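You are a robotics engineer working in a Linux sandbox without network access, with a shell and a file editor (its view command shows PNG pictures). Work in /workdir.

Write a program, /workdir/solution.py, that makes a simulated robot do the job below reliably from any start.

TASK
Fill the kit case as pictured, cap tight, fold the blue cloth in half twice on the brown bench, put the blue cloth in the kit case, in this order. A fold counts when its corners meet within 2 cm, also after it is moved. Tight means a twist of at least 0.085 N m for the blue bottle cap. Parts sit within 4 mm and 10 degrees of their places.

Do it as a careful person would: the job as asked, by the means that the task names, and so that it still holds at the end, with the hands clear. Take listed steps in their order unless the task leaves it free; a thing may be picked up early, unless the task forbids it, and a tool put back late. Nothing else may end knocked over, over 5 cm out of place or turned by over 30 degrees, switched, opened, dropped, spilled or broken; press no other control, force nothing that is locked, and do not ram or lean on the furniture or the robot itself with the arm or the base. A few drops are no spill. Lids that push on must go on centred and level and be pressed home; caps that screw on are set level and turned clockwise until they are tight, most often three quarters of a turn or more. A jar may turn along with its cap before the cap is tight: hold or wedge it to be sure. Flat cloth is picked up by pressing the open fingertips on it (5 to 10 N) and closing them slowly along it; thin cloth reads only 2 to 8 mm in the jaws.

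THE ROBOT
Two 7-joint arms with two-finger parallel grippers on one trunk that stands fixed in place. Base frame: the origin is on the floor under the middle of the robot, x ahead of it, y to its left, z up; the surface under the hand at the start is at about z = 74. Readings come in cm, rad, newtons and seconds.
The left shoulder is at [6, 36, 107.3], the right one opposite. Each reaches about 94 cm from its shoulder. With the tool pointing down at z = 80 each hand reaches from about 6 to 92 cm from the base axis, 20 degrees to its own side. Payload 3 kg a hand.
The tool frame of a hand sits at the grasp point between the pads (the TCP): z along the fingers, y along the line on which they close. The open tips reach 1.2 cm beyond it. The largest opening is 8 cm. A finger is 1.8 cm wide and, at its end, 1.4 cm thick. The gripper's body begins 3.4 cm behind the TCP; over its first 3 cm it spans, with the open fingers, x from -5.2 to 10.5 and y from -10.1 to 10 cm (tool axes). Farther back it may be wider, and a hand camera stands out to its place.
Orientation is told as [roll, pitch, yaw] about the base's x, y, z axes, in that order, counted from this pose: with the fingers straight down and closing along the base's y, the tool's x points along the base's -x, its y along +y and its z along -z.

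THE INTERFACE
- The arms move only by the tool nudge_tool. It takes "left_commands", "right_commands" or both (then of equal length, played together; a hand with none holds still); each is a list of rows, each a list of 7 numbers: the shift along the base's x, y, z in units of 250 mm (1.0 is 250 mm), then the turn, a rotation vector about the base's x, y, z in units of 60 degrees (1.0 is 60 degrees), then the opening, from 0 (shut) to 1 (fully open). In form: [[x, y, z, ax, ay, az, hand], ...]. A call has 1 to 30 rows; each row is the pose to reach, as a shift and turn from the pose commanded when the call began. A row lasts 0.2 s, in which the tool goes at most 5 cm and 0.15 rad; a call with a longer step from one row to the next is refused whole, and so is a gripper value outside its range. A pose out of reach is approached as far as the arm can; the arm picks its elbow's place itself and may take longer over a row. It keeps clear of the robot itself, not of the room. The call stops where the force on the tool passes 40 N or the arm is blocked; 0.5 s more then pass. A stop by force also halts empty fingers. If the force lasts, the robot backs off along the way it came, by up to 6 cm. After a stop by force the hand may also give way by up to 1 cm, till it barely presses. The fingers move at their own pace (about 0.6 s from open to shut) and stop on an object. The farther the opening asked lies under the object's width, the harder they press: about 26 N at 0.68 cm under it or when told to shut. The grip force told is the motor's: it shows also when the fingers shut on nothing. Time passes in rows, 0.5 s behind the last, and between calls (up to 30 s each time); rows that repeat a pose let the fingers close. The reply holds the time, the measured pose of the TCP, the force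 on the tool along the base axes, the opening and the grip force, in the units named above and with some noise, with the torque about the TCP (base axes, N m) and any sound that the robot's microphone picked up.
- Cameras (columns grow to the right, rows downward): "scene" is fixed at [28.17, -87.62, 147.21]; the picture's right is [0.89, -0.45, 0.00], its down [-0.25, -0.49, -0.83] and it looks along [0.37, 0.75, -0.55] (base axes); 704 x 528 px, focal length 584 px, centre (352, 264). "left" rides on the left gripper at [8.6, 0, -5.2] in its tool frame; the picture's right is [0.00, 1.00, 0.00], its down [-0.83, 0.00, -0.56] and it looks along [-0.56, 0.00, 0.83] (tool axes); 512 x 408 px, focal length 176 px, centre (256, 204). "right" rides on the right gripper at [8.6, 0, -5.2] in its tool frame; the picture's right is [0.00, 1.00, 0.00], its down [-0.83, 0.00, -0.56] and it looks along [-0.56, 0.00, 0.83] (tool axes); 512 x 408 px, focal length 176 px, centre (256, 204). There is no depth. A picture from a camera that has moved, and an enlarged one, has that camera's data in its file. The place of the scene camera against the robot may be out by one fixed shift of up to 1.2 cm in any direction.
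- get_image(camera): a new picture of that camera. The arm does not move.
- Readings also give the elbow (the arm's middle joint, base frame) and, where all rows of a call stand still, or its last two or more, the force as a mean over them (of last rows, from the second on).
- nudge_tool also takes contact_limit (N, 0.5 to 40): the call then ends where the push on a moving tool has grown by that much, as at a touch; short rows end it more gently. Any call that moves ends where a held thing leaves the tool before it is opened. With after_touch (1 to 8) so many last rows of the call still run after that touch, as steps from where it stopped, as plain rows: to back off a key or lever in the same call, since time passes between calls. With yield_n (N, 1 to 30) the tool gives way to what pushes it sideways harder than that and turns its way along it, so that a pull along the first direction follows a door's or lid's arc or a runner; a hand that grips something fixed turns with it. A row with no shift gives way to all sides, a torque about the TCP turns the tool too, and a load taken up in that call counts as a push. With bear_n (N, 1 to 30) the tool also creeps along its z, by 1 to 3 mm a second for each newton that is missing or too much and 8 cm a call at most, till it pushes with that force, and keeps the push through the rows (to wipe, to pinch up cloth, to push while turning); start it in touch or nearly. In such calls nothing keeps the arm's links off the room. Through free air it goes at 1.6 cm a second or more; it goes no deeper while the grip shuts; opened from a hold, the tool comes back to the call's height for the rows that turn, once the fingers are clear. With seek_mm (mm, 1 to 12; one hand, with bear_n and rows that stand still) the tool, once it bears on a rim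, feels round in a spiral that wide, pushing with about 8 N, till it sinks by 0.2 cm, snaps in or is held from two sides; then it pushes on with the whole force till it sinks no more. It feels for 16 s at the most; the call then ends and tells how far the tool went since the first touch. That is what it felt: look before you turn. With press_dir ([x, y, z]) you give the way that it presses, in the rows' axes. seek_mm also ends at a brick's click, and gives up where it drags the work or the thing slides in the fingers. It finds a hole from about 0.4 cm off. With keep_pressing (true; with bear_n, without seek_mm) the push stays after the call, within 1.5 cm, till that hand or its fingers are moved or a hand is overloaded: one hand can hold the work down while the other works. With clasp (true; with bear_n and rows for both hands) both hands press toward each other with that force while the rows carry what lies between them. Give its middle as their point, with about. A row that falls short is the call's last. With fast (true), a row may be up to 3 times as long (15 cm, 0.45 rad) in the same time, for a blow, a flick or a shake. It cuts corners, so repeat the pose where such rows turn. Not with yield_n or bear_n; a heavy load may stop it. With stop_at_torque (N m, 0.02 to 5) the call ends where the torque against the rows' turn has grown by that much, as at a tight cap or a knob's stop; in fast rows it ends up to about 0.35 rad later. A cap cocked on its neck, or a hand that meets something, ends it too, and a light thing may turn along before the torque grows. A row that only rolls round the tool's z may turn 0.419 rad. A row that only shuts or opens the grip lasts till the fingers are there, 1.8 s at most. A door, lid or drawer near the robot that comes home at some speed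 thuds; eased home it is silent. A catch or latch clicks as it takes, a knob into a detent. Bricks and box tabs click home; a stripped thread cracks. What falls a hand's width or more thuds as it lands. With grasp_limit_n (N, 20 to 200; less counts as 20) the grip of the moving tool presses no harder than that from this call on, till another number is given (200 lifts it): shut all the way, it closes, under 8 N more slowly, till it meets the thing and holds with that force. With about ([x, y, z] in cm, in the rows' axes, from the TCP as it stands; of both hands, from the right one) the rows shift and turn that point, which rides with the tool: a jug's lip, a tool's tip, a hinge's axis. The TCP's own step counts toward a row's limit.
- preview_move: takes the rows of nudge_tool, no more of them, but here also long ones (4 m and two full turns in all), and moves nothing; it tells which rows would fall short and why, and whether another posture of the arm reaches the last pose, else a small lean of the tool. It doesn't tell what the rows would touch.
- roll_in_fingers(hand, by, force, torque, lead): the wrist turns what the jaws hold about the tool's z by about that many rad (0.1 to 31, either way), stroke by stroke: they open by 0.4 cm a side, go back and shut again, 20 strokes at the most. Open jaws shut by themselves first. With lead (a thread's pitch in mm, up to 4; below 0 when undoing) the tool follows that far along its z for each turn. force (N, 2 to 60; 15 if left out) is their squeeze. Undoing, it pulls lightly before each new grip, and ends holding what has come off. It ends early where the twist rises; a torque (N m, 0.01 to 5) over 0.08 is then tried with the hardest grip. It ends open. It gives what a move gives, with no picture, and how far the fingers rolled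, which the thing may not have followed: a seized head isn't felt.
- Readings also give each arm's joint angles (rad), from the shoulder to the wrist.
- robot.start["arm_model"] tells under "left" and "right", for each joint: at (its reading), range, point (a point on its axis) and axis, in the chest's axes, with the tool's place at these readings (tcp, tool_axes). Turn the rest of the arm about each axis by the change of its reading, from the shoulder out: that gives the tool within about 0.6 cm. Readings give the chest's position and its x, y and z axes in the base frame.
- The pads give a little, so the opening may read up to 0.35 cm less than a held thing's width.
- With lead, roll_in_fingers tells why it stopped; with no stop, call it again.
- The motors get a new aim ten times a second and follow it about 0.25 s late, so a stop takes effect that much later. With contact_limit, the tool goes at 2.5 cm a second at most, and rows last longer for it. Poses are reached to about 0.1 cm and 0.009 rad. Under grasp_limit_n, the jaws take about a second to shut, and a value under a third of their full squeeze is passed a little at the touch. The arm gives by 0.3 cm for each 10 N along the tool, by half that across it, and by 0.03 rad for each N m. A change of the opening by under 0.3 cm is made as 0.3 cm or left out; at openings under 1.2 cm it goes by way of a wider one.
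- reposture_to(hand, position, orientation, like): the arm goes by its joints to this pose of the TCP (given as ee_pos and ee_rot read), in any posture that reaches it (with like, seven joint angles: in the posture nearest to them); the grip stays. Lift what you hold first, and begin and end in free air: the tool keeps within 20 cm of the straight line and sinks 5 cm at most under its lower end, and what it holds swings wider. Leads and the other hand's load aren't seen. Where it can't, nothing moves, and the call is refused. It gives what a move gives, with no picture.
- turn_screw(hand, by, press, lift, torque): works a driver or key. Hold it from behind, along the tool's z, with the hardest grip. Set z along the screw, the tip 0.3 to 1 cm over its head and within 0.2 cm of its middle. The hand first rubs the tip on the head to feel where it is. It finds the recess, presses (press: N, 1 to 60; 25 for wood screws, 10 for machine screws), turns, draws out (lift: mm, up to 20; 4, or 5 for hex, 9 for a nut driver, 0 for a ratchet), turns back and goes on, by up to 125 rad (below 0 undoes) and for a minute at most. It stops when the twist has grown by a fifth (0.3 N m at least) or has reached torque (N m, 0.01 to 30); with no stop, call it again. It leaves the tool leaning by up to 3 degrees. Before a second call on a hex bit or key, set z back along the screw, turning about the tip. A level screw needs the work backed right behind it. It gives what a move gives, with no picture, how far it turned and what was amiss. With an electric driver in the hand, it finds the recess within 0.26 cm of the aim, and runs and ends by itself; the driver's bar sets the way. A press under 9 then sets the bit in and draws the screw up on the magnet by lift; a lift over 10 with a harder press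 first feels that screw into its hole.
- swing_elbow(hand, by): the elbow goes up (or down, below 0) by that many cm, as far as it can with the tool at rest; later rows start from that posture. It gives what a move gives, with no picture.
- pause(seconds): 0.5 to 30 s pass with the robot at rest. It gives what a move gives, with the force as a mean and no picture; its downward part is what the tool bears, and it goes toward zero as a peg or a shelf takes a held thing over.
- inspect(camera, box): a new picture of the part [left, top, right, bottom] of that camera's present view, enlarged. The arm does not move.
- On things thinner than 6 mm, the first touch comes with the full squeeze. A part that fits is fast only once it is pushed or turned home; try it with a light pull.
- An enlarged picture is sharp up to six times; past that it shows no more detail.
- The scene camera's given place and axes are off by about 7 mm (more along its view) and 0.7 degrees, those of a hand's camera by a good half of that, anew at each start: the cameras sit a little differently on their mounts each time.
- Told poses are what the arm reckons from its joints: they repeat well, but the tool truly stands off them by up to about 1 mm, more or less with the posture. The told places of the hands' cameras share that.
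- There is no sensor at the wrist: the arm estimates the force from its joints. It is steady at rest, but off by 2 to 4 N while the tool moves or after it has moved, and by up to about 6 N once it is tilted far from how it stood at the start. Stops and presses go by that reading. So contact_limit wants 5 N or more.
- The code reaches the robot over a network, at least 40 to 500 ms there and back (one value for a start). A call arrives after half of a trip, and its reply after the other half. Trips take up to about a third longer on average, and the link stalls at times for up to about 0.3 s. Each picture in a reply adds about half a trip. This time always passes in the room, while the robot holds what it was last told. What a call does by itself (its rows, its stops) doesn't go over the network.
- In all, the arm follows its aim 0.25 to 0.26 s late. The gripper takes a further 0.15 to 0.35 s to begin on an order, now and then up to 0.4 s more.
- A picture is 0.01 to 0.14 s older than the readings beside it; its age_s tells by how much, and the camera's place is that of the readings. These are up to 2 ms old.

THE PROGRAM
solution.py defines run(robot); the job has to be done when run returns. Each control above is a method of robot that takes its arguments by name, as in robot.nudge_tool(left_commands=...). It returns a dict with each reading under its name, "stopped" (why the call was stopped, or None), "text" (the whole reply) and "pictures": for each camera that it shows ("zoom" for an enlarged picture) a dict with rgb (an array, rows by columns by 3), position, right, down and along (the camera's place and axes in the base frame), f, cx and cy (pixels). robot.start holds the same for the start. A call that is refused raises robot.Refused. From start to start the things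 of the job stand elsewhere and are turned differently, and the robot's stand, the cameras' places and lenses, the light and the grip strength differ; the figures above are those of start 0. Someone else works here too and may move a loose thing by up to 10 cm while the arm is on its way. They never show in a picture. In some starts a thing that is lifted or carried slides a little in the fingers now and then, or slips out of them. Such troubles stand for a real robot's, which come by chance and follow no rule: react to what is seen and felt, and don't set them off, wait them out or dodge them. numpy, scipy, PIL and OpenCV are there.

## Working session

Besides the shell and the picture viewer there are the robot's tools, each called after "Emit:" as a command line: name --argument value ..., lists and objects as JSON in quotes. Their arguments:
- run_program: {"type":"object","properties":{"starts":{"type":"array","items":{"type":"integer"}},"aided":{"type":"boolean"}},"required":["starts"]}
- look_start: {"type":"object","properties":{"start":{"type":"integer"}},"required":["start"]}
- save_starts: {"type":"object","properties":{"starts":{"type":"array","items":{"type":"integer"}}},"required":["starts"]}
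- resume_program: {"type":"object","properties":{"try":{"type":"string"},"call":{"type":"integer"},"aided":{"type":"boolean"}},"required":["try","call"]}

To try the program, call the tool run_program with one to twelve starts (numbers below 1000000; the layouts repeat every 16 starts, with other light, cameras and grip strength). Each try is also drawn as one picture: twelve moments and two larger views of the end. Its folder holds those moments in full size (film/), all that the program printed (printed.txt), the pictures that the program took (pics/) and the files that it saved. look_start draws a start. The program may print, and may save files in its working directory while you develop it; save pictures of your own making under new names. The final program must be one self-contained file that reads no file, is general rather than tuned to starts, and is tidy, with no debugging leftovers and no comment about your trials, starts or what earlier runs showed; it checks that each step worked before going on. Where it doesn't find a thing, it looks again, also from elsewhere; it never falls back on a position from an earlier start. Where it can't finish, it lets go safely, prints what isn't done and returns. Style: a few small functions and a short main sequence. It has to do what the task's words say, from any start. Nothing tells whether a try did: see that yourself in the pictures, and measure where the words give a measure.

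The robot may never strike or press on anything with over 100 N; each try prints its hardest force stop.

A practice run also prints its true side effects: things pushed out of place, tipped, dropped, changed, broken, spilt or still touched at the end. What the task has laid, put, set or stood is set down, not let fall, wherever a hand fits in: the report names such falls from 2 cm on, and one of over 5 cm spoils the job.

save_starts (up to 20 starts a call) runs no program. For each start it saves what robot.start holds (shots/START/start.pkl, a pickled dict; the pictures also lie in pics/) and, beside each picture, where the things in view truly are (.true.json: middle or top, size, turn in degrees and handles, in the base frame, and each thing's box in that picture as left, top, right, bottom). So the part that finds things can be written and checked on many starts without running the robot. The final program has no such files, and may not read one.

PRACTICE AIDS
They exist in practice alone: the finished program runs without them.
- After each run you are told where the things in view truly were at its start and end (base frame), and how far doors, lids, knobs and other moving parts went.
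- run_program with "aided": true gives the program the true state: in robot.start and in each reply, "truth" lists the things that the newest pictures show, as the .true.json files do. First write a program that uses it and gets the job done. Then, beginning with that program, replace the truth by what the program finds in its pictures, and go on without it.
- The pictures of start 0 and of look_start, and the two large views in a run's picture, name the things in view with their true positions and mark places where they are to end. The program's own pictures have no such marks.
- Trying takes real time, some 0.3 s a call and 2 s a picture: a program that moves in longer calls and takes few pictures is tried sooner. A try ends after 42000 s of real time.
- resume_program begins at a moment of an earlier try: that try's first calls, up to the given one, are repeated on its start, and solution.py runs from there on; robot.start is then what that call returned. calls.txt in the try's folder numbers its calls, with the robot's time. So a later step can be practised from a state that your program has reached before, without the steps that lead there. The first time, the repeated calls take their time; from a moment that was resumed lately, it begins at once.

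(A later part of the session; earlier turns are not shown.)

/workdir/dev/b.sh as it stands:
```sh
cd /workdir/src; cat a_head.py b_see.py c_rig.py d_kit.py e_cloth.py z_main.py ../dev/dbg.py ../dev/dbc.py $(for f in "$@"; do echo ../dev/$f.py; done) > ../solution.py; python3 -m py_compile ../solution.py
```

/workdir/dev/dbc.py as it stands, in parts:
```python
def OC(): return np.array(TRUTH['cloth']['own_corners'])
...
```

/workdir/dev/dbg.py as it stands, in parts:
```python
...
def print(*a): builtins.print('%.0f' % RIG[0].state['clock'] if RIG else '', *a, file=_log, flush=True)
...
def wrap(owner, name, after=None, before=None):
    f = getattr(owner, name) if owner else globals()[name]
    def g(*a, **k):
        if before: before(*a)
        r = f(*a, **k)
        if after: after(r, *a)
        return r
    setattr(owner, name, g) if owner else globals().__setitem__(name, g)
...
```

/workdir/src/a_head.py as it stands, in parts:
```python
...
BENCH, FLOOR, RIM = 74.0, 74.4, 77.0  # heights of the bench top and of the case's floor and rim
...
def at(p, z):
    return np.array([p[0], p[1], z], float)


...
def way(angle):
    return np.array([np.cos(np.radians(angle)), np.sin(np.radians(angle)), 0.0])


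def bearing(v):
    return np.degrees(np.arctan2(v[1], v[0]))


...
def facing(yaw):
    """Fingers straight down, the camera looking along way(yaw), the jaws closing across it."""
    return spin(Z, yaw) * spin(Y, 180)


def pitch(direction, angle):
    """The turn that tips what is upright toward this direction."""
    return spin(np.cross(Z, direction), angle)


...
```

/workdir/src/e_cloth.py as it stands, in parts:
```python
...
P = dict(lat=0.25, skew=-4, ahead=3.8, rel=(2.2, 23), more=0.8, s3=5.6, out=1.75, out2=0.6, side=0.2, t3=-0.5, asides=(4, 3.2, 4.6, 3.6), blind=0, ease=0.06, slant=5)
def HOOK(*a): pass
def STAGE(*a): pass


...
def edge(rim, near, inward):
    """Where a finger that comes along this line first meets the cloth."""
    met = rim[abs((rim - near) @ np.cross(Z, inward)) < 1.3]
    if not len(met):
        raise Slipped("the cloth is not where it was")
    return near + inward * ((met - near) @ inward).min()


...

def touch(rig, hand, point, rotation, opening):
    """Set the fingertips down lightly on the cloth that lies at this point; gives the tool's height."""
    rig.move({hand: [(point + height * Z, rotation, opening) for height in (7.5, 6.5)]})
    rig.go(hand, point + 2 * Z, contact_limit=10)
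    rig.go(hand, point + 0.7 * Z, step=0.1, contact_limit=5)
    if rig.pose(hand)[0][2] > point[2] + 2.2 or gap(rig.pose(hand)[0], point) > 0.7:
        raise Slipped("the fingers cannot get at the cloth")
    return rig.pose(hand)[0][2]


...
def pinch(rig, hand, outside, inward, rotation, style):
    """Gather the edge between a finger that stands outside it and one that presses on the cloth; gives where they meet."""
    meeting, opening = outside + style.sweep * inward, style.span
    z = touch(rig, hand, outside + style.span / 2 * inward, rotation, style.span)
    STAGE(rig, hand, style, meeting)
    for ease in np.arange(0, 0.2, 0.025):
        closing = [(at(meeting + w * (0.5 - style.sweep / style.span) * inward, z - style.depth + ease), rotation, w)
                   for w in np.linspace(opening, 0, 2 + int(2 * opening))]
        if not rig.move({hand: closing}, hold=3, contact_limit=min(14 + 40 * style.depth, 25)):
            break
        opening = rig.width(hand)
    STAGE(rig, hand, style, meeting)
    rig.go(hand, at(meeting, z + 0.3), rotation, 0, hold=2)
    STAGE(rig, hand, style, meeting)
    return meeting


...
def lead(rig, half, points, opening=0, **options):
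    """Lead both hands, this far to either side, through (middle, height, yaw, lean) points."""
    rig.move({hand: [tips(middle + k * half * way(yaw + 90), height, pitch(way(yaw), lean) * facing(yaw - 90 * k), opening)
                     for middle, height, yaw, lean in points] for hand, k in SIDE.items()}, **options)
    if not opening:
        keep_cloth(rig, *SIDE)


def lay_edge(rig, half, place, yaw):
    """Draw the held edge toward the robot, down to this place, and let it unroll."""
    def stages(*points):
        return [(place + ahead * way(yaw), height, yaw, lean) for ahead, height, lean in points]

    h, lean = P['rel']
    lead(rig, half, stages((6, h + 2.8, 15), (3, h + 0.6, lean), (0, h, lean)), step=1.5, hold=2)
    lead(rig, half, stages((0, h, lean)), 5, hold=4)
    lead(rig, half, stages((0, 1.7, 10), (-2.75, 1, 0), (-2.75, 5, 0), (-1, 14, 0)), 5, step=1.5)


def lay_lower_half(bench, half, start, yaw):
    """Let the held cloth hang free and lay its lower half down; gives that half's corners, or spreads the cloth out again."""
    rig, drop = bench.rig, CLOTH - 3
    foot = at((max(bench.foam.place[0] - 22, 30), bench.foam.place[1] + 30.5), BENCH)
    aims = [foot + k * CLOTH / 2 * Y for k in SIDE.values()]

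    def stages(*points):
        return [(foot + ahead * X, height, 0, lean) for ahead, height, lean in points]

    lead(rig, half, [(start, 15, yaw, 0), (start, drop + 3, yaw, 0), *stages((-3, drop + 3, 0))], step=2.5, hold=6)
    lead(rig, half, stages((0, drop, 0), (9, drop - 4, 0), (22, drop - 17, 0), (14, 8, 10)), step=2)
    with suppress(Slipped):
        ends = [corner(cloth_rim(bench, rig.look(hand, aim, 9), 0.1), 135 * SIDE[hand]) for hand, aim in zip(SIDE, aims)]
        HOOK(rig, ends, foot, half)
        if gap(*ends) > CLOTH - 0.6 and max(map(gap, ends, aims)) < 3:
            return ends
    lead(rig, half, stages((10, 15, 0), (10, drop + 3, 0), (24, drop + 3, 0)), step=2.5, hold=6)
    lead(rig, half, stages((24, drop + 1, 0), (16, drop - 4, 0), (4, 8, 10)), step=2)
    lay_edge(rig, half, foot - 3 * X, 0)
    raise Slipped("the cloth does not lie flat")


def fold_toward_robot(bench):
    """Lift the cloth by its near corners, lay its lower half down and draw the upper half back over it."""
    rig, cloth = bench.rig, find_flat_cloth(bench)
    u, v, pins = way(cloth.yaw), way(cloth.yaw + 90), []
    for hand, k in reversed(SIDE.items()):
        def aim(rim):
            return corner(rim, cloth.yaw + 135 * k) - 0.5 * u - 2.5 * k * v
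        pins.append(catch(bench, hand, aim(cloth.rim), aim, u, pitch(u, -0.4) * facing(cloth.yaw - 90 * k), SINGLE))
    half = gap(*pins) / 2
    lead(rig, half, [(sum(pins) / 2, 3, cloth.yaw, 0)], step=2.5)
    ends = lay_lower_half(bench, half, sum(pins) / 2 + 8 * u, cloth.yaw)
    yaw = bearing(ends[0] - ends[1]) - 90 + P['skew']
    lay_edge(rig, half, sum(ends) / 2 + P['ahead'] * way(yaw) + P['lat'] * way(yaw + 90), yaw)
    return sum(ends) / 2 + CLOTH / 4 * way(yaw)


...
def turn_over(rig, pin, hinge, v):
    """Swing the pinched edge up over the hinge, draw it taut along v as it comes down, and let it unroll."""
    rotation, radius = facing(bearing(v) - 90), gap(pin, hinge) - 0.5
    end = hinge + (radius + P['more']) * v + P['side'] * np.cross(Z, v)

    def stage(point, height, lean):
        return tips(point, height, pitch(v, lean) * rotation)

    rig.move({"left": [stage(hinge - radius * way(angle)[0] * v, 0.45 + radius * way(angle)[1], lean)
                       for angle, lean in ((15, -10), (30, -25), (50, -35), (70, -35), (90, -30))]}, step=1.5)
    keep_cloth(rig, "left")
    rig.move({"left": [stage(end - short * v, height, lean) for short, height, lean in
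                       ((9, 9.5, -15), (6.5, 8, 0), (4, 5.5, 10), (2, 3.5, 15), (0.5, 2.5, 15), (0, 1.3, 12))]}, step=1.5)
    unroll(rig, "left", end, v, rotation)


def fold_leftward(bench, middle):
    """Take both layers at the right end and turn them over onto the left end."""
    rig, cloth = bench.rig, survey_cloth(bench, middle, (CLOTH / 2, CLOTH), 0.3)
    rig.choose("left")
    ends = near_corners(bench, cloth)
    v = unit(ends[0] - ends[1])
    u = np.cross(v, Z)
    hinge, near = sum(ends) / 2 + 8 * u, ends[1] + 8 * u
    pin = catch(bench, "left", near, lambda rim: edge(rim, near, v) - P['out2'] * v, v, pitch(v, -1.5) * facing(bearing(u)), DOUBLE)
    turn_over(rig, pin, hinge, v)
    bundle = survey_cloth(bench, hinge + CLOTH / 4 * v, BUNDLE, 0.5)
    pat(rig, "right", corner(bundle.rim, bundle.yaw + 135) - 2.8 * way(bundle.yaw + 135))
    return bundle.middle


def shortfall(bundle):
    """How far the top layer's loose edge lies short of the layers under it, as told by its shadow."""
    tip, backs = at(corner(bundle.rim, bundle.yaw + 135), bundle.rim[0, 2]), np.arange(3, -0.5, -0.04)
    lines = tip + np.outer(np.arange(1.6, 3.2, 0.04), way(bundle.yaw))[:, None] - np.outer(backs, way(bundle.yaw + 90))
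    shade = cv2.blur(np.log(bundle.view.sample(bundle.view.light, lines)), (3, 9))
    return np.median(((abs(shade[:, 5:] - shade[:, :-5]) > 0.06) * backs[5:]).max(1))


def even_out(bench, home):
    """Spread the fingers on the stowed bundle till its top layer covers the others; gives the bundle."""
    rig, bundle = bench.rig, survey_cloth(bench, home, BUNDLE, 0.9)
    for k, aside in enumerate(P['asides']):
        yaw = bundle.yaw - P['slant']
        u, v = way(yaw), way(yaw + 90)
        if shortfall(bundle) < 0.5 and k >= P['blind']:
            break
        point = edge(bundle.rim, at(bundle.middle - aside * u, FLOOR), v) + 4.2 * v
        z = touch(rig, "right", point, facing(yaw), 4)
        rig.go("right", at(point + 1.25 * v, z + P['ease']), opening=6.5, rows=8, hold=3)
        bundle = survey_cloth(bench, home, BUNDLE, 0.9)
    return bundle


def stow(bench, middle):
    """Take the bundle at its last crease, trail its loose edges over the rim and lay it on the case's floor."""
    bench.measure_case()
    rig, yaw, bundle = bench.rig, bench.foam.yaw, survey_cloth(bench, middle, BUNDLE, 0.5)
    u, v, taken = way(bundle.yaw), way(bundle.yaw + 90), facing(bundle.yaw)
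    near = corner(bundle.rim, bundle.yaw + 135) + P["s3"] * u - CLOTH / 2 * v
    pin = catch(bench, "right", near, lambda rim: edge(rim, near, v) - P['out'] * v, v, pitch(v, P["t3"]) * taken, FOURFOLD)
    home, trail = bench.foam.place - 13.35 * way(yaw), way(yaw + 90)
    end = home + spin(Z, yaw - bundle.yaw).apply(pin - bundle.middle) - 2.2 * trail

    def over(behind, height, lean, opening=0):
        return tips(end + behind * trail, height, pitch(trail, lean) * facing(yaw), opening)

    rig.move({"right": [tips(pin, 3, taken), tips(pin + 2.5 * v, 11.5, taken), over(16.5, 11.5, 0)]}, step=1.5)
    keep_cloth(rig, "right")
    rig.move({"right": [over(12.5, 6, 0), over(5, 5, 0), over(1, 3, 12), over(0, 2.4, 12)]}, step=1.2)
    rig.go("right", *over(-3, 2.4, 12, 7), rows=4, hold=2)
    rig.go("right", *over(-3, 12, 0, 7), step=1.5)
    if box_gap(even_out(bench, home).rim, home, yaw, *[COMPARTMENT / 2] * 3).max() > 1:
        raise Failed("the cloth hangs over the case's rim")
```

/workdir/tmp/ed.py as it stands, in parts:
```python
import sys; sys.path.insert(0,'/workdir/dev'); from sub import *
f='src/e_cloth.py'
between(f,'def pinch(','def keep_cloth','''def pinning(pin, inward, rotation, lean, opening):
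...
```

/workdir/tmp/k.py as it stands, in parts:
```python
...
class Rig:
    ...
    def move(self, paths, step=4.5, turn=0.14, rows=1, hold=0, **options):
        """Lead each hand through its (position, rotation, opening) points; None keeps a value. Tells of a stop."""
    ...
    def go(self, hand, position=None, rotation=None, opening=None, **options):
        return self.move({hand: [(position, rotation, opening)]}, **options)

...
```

View /workdir/tmp/a.png

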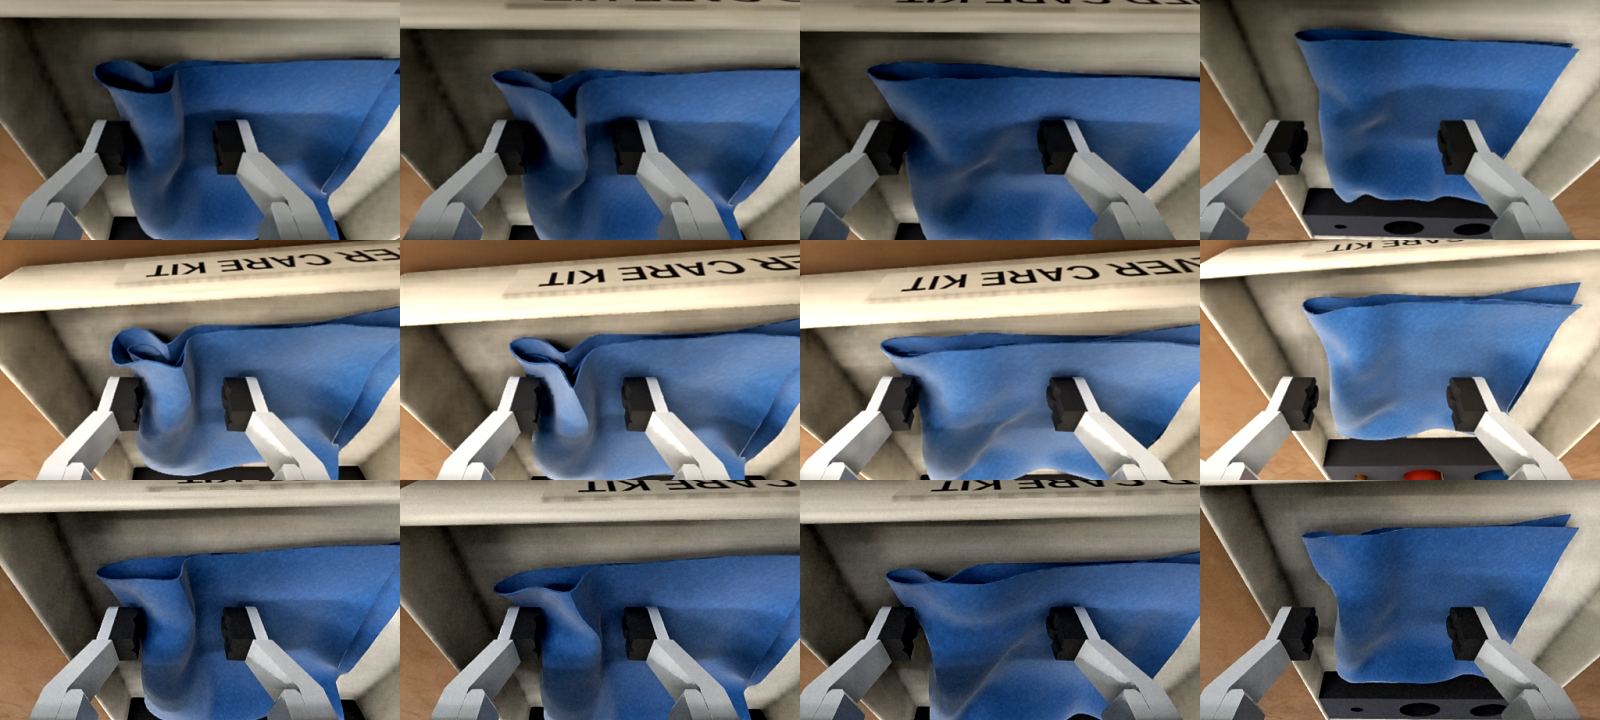

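```bash
cd /workdir; cp src/e_cloth.py dev/e_cloth_v11.py; python3 - <<'E'
p='src/e_cloth.py'; s=open(p).read()
def sub(a,b,n=1):
    global s
    assert s.count(a)==n,(a,s.count(a)); s=s.replace(a,b)
import re
s=re.sub(r'\nP = dict\(.*\ndef HOOK.*\ndef STAGE.*\n','',s)
sub("    STAGE(rig, hand, style, meeting)\n","",3)
sub("        HOOK(rig, ends, foot, half)\n","")
sub('''def touch(rig, hand, point, rotation, opening):
    """Set the fingertips down lightly on the cloth that lies at this point; gives the tool's height."""
    rig.move({hand: [(point + height * Z, rotation, opening) for height in (7.5, 6.5)]})
    rig.go(hand, point + 2 * Z, contact_limit=10)
''','''def touch(rig, hand, point, rotation, opening, aside=0):
    """Set the fingertips down lightly on the cloth at this point, coming in from aside; gives the tool's height."""
    rig.move({hand: [(point + aside + height * Z, rotation, opening) for height in (7.5, 6.5)]})
    rig.move({hand: [(point + shift, None, None) for shift in (aside + 2.9 * Z, 2.3 * Z, 2 * Z)]}, contact_limit=10)
''')
sub('''    h, lean = P['rel']
    lead(rig, half, stages((6, h + 2.8, 15), (3, h + 0.6, lean), (0, h, lean)), step=1.5, hold=2)
    lead(rig, half, stages((0, h, lean)), 5, hold=4)
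''','''    lead(rig, half, stages((6, 5, 15), (3, 2.8, 23), (0, 2.2, 23)), step=1.5, hold=2)
    lead(rig, half, stages((0, 2.2, 23)), 5, hold=4)
''')
sub('''    yaw = bearing(ends[0] - ends[1]) - 90 + P['skew']
    lay_edge(rig, half, sum(ends) / 2 + P['ahead'] * way(yaw) + P['lat'] * way(yaw + 90), yaw)
''','''    yaw = bearing(ends[0] - ends[1]) - 94
    lay_edge(rig, half, sum(ends) / 2 + 3.8 * way(yaw) + 0.28 * way(yaw + 90), yaw)
''')
sub("(radius + P['more']) * v + P['side'] *","(radius + 0.8) * v + 0.35 *")
sub("P['out2']","0.6"); sub('P["s3"]',"5.6"); sub("P['out']","1.85"); sub('P["t3"]',"-0.5")
sub('''    for k, aside in enumerate(P['asides']):
        yaw = bundle.yaw - P['slant']
        u, v = way(yaw), way(yaw + 90)
        if shortfall(bundle) < 0.5 and k >= P['blind']:
            break
        point = edge(bundle.rim, at(bundle.middle - aside * u, FLOOR), v) + 4.2 * v
        z = touch(rig, "right", point, facing(yaw), 4)
        rig.go("right", at(point + 1.25 * v, z + P['ease']), opening=6.5, rows=8, hold=3)
''','''    for nearer in (4, 3.2, 4.6):
        if shortfall(bundle) < 0.7:
            break
        u, v = way(bundle.yaw - 5), way(bundle.yaw + 85)
        point = edge(bundle.rim, at(bundle.middle - nearer * u, FLOOR), v) + 4.2 * v
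        z = touch(rig, "right", point, pitch(v, 0.8) * facing(bearing(u)), 4, aside=-1.5 * v)
        rig.go("right", at(point + 1.25 * v, z + 0.06), opening=6.5, rows=8, hold=3)
''')
open(p,'w').write(s)
E
grep -n "P\[\|HOOK\|STAGE" src/*.py; sed -n 1,16p src/e_cloth.py
cat > dev/u.py <<'E'

mm = lambda a: ' '.join('%d' % round(10 * x) for x in a)
wrap(None, 'lay_lower_half', lambda r, b, *a: print('LAY', mm(r[0][:2]), mm(r[1][:2])))
def _f1(r, b, near, size, h):
    if h == 0.3 and TRUTH: c = OC(); print('F1 L', mm(c[0] - c[3]), 'R', mm(c[1] - c[2]), 'size %.1f' % r.size[0])
wrap(None, 'survey_cloth', _f1)
def _dd(rig, hand, outside, inward, rotation, style):
    if style.span == 8 and TRUTH: print('DD', mm((OC()[[3, 0, 1, 2]] - outside) @ inward - 8))
wrap(None, 'pinch', None, _dd)
E
sh dev/b.sh u full; cat src/b_see.py
```

```text
# ---------------------------------------------------------------- the cloth

CLOTH, BUNDLE, COMPARTMENT = 30.3, (15.8, 15.8), 20.7  # sides of the spread cloth, the folded one and its place in the case
# span: the jaws' opening; sweep: how far the outer finger travels; depth: how deep they press;
# height: where the edge lies; thickest: the most that a clean pinch reads.
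Pinch = namedtuple("Pinch", "span sweep depth height thickest")
SINGLE, DOUBLE, FOURFOLD = Pinch(4.5, 0, 0.2, 0.1, 0.3), Pinch(5, 5, 0.12, 0.3, 0.7), Pinch(8, 8, 0.35, 0.8, 0.85)


def area(rim):
    return cv2.contourArea(np.float32(rim[:, :2]))


def cloth_rim(bench, view, height):


# ---------------------------------------------------------------- seeing

RAYS = np.array([way(a)[:2] for a in range(0, 360, 15)]).T


def neutral(rgb):
    """What grey looks like to this camera: the gripper's body if it shows, else as reckoned from the bench's brown."""
    body = np.log(np.median(rgb[-20:-4, 150:360], (0, 1)) + 2)
    tones = np.log(cv2.blur(np.float32(rgb[:255, 96:416]), (5, 5)) + 2).reshape(-1, 3)
    tones = tones[(tones @ (1, 0, -1) > 0.2) & (abs(tones @ (1, -2, 1) + 0.05) < 0.13)]
    warm = tones @ (1, 0, -1)
    reckoned = np.median(tones[abs(warm - np.percentile(warm, 75)) < 0.08], 0) + (0.28, 0.51, 0.76) if len(warm) > 999 else body
    return np.exp(body if np.ptp(body - reckoned) < 0.06 else reckoned)


class View:
    """One picture with its camera; colours are taken relative to grey."""

    def __init__(self, picture, grey, mount):
        self.f, self.centre = picture["f"], np.array([picture["cx"], picture["cy"]])
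        self.told = np.array(picture["position"]), np.array([picture[k] for k in ("right", "down", "along")])
        self.remount(mount)
        rgb = (cv2.GaussianBlur(np.float32(picture["rgb"]), (0, 0), 0.9) + 2) / grey
        red, green, blue = np.moveaxis(np.log(rgb), 2, 0)
        self.warm, self.purple = red - blue, red + blue - 2 * green
        self.brown = (self.warm > 0.3) & (abs(self.purple) < 0.13)
        self.light = rgb[..., 1] / (np.median(rgb[self.brown, 1]) if self.brown.mean() > 0.05 else 0.55)
        self.tone = np.log(self.light) + 0.5j * self.warm
        self.masks = self.classify()

    def remount(self, mount):
        """Apply a correction (shift, then turn in degrees) given in the camera's own axes."""
        self.eye = self.told[0] + mount[:3] @ self.told[1]
        self.axes = Rotation.from_rotvec(np.radians(mount[3:])).as_matrix() @ self.told[1]

    def pixel(self, points):
        local = (points - self.eye) @ self.axes.T
        return self.centre + self.f * local[..., :2] / np.maximum(local[..., 2:], 1e-3)

    def point(self, pixels, z):
        ray = (pixels - self.centre) / self.f @ self.axes[:2] + self.axes[2]
        return self.eye + ray * (z - self.eye[2]) / np.minimum(ray[..., 2:], -1e-3)

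    def sample(self, layer, points):
        """The layer's values at these points; nan outside the picture."""
        u, v = np.moveaxis(np.floor(self.pixel(points)).astype(int), -1, 0)
        inside = (u >= 0) & (v >= 0) & (u < layer.shape[1]) & (v < layer.shape[0])
        return np.where(inside, layer[v * inside, u * inside], np.nan)

    def classify(self):
        warm, purple, light = self.warm, self.purple, self.light
        return {"white": (warm > -0.2) & (warm < 0.27) & (light > 0.9) & (purple < 0.07),
                "black": (warm > -0.3) & (warm < 0.22) & (light < 1.15),
                "slate": (warm > -0.25) & (warm + 0.2 * light < 0.21),
                "navy": (warm < -0.05) & (purple > 0.04) & (light < 1.1),
                "blue": (warm < -0.15) & (purple > -0.3),
                "pale": (warm > -0.25) & (warm < np.where(light > 1.4, 0.45, 0.25)),
                "wood": warm > 0.35,
                "orange": (warm > 0.64) & (purple < 0.15),
                "red": (warm > 0.05) & ((purple > 0.22) | (purple > 0.07) & (light > 1.3))}

    def outlines(self, colour):
        """The convex outline of each patch of this colour, as evenly spaced pixels."""
        size = 3 + 2 * int((0.3 if colour == "slate" else 0.1) * self.f / (self.eye[2] - BENCH))
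        disc = cv2.getStructuringElement(cv2.MORPH_ELLIPSE, (size, size))
        mask = np.uint8(self.masks[colour])
        mask = cv2.morphologyEx(mask, cv2.MORPH_CLOSE if colour == "red" else cv2.MORPH_OPEN, disc)
        for contour in cv2.findContours(mask, cv2.RETR_LIST, cv2.CHAIN_APPROX_SIMPLE)[0]:
            if cv2.contourArea(contour, oriented=True) < -15:
                hull = cv2.convexHull(contour)[:, 0] + 0.5
                run = np.cumsum(np.linalg.norm(hull - np.roll(hull, 1, 0), axis=1))
                even = np.linspace(0, run[-1], 80, endpoint=False)
                yield np.stack([np.interp(even, run, c, period=run[-1]) for c in hull.T], 1)

    def grain(self, points):
        """The size of a pixel at these points, in cm."""
        return (points.mean(0) - self.eye) @ self.axes[2] / self.f

    def excess(self, outline, points):
        """How far the outline reaches beyond the points' silhouette, in each direction."""
        return ((outline @ RAYS).max(0) - (self.pixel(points) @ RAYS).max(0)) * self.grain(points)

    def misfit(self, outline, points):
        """How far each point of the outline lies outside the points' silhouette."""
        pixels = self.pixel(points)
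        hull = pixels[cv2.convexHull(np.float32(pixels), returnPoints=False)[:, 0]]
        normals = (np.roll(hull, -1, 0) - hull) @ [[0, -1], [1, 0]]
        normals /= np.linalg.norm(normals, axis=1, keepdims=True) + 1e-12
        return (outline @ normals.T - (hull * normals).sum(1)).max(1) * self.grain(points)


# place: the middle of the foot, on the surface; yaw: for a lying part, the way from its foot to its top.
Sighting = namedtuple("Sighting", "error place yaw lying view outline")


def posed(points, place, yaw, lying=False):
    if lying:
        points = spin(Y, 90).apply(points) + points[:, 0].max() * Z
    return spin(Z, yaw).apply(points) + place


def fit(view, name, outline, level=BENCH, heading=None):
    """The pose that best explains the outline: upright, or lying along the heading."""
    shape, lying, yaw = THINGS[name].shape, heading is not None, heading or 0
    middle = posed(shape, level * Z, yaw, lying).mean(0)
    flat = view.point(outline, middle[2])
    start = at((flat.min(0) + flat.max(0)) / 2 - middle, level)
    if abs(view.excess(outline, posed(shape, start, yaw, lying)).mean()) > 0.15 * THINGS[name].width + 0.2:
        return None
    best = least_squares(lambda p: np.r_[view.misfit(outline, posed(shape, at(p, level), yaw + p[2], lying)),
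                                         p[2] * (1 if name in TAILS else 0.002)], at(start, 0), loss="soft_l1", f_scale=0.05)
    return Sighting(np.percentile(abs(best.fun), 70), at(best.x, level), yaw + best.x[2], lying, view, outline)


def headings(view, name, outline, level):
    """The ways in which a fallen part with this outline may point."""
    if name not in TAILS:
        return range(0, 360, 60)
    shape, ways = THINGS[name].shape, np.array([way(a) for a in range(0, 360, 2)])
    head = view.point(outline.mean(0), level + shape[:, 0].max())
    votes = np.mean([np.mean([view.sample(view.masks[colour], head + (z - shape[:, 2].mean()) * ways) == 1 for z in heights], 0)
                     for colour, heights in TAILS[name]], 0)
    return [bearing(ways[votes > 0.7].sum(0))] if votes.max() > 0.7 else []


def plausible(name, seen):
    """Does the outline fit, has it bench or cloth around it, and is a blue label there only on the bottle?"""
    view, thing = seen.view, THINGS[name]
    distance = np.linalg.norm(seen.place - view.eye)
    if seen.error > 0.06 + 0.004 * distance + 0.04 * thing.shape[:, 1].max() or distance > 65:
        return False
    middle = seen.outline.mean(0)
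    if name == "brush" and view.sample(view.masks["black"], view.point(middle, BENCH)) != 1:
        return False
    if name == "foam" or seen.lying and name in TAILS:
        return True
    if seen.place[2] > BENCH and name not in TAILS:
        return seen.error < 0.04 + 0.002 * distance
    label = view.sample(view.masks["blue"], seen.place + lathe((2, 1.6), (3, 1.6))) == 1
    spokes = seen.outline - middle
    ring = view.point(seen.outline + spokes * (0.1 + 2.5 / np.linalg.norm(spokes, axis=1, keepdims=True)), BENCH)
    ground = view.sample(view.brown | (view.warm < -0.3) & (view.purple < 0.12), ring) == 1
    return ground.mean() > 0.45 and label.mean() > 0.1 if name == "bottle" else ground.mean() > 0.7


def sightings(view, name, level=BENCH):
    """For each patch that may be the thing, its likeliest pose."""
    for outline in view.outlines(THINGS[name].colour):
        fits = [fit(view, name, outline, level)]
        if name in TAILS or name != "foam" and not (fits[0] and fits[0].error < 0.04):
            fits += [fit(view, name, outline, level, heading) for heading in headings(view, name, outline, level)]
        fits = [seen for seen in fits if seen and plausible(name, seen)]
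        if fits:
            yield min(fits, key=lambda seen: seen.error + 0.03 * seen.lying)


def upside_down(name, seen):
    """Upright, the cap and the lid show a plain top and the pot shows its pale polish."""
    view, thing = seen.view, THINGS[name]
    rings = [np.median(view.sample(view.light, seen.place + lathe((thing.height, k * thing.width)))) for k in (0.1, 0.3, 0.4, 0.45)]
    return not seen.lying and name not in TAILS and (min(rings) > 0.75 * max(rings)) == (name == "pot")


def spot(view, name, near=None, level=BENCH):
    """The best sighting of the thing in this view, or None."""
    return min(sightings(view, name, level), default=None,
               key=lambda seen: seen.error + (0 if near is None else 0.02 * gap(seen.place, near)))


def lattice(a, b):
    return np.array([i * a + j * b for i in range(-6, 7) for j in range(-6, 7)])


def match(view, edges, pivot, offsets, tilts=(0,)):
    """Of these offsets of a body's foot from the pivot, and tilts about it toward the camera, where its edges show best."""
    toward, scores = bearing(view.eye - pivot), np.zeros((len(tilts), len(offsets)))
    for score, tilt in zip(scores, tilts):
        turn = pitch(way(toward), tilt)
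        for height, radius, side, colour in edges:
            spokes = turn.apply([way(toward + side + a) for a in range(-72, 73, 8)])
            arcs = pivot + turn.apply(offsets + height * Z)[:, None] + radius * spokes
            step = sum(np.sign(d) * view.sample(view.tone, arcs + d * spokes) for d in (-0.1, -0.06, -0.02, 0.02, 0.06, 0.1)) / 3
            within, beyond = (view.sample(view.masks[colour], arcs + d * spokes) == 1 if colour else 1 for d in (-0.2, 0.2))
            score += (np.nan_to_num(np.tanh(2 * abs(step))) * (0.3 + 0.7 * within) + 0.3 * (within > beyond)).mean(1) / len(edges)
        score -= min(abs(tilt), 15) / 300
    i, j = np.unravel_index(scores.argmax(), scores.shape)
    return offsets[j], tilts[i], scores.max()


def see_seat(view, edges, place):
    """Where the upright thing with these edges stands near the place, and how clearly it shows."""
    for step in (0.08, 0.015):
        offset, _, score = match(view, edges, place, lattice(step * X, step * Y))
        place = place + offset
    return place, score


def see_held(view, name, grip, foot):
    """Where the foot of the held part is, and how far the part has swung in the fingers toward the camera."""
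    toward, edges, most = unit(at(view.eye - grip, 0)), EDGES[name], 10 if name == "brush" else 45
    offset, tilt, _ = match(view, edges, grip, foot - grip - np.outer(np.arange(-0.5, 3.5, 0.08), Z), range(-most, most + 1))
    offset, tilt, score = match(view, edges, grip, offset + lattice(0.02 * Z, 0.025 * np.cross(Z, toward)), tilt + np.linspace(-2, 2, 13))
    if score < 0.3:
        return foot, None
    seen = grip + pitch(toward, tilt).apply(offset)
    return view.point(view.pixel(seen), foot[2]) if abs(seen[2] - foot[2]) < 0.3 else seen, tilt


def solve_mount(name, seen):
    """The camera correction that makes several sightings of one thing agree, and what misfit is left."""
    def residuals(p):
        mount, place, yaw, stretch, blur = p[:6], at(p[6:8], BENCH), p[8], p[9:11], p[11]
        points = posed(THINGS[name].shape * (1 + at(stretch, 0)), place, yaw)
        for s in seen:
            s.view.remount(mount)
        misfits = [s.view.misfit(s.outline, points) + blur * s.view.grain(points) for s in seen]
        return np.r_[np.concatenate(misfits), 0.08 * mount, yaw / 100, 2 * stretch]
    start = np.r_[np.zeros(6), seen[0].place[:2], seen[0].yaw, np.zeros(3)]
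    best = least_squares(residuals, start, loss="soft_l1", f_scale=0.03)
    return best.x[:6], np.percentile(abs(best.fun), 85)
```

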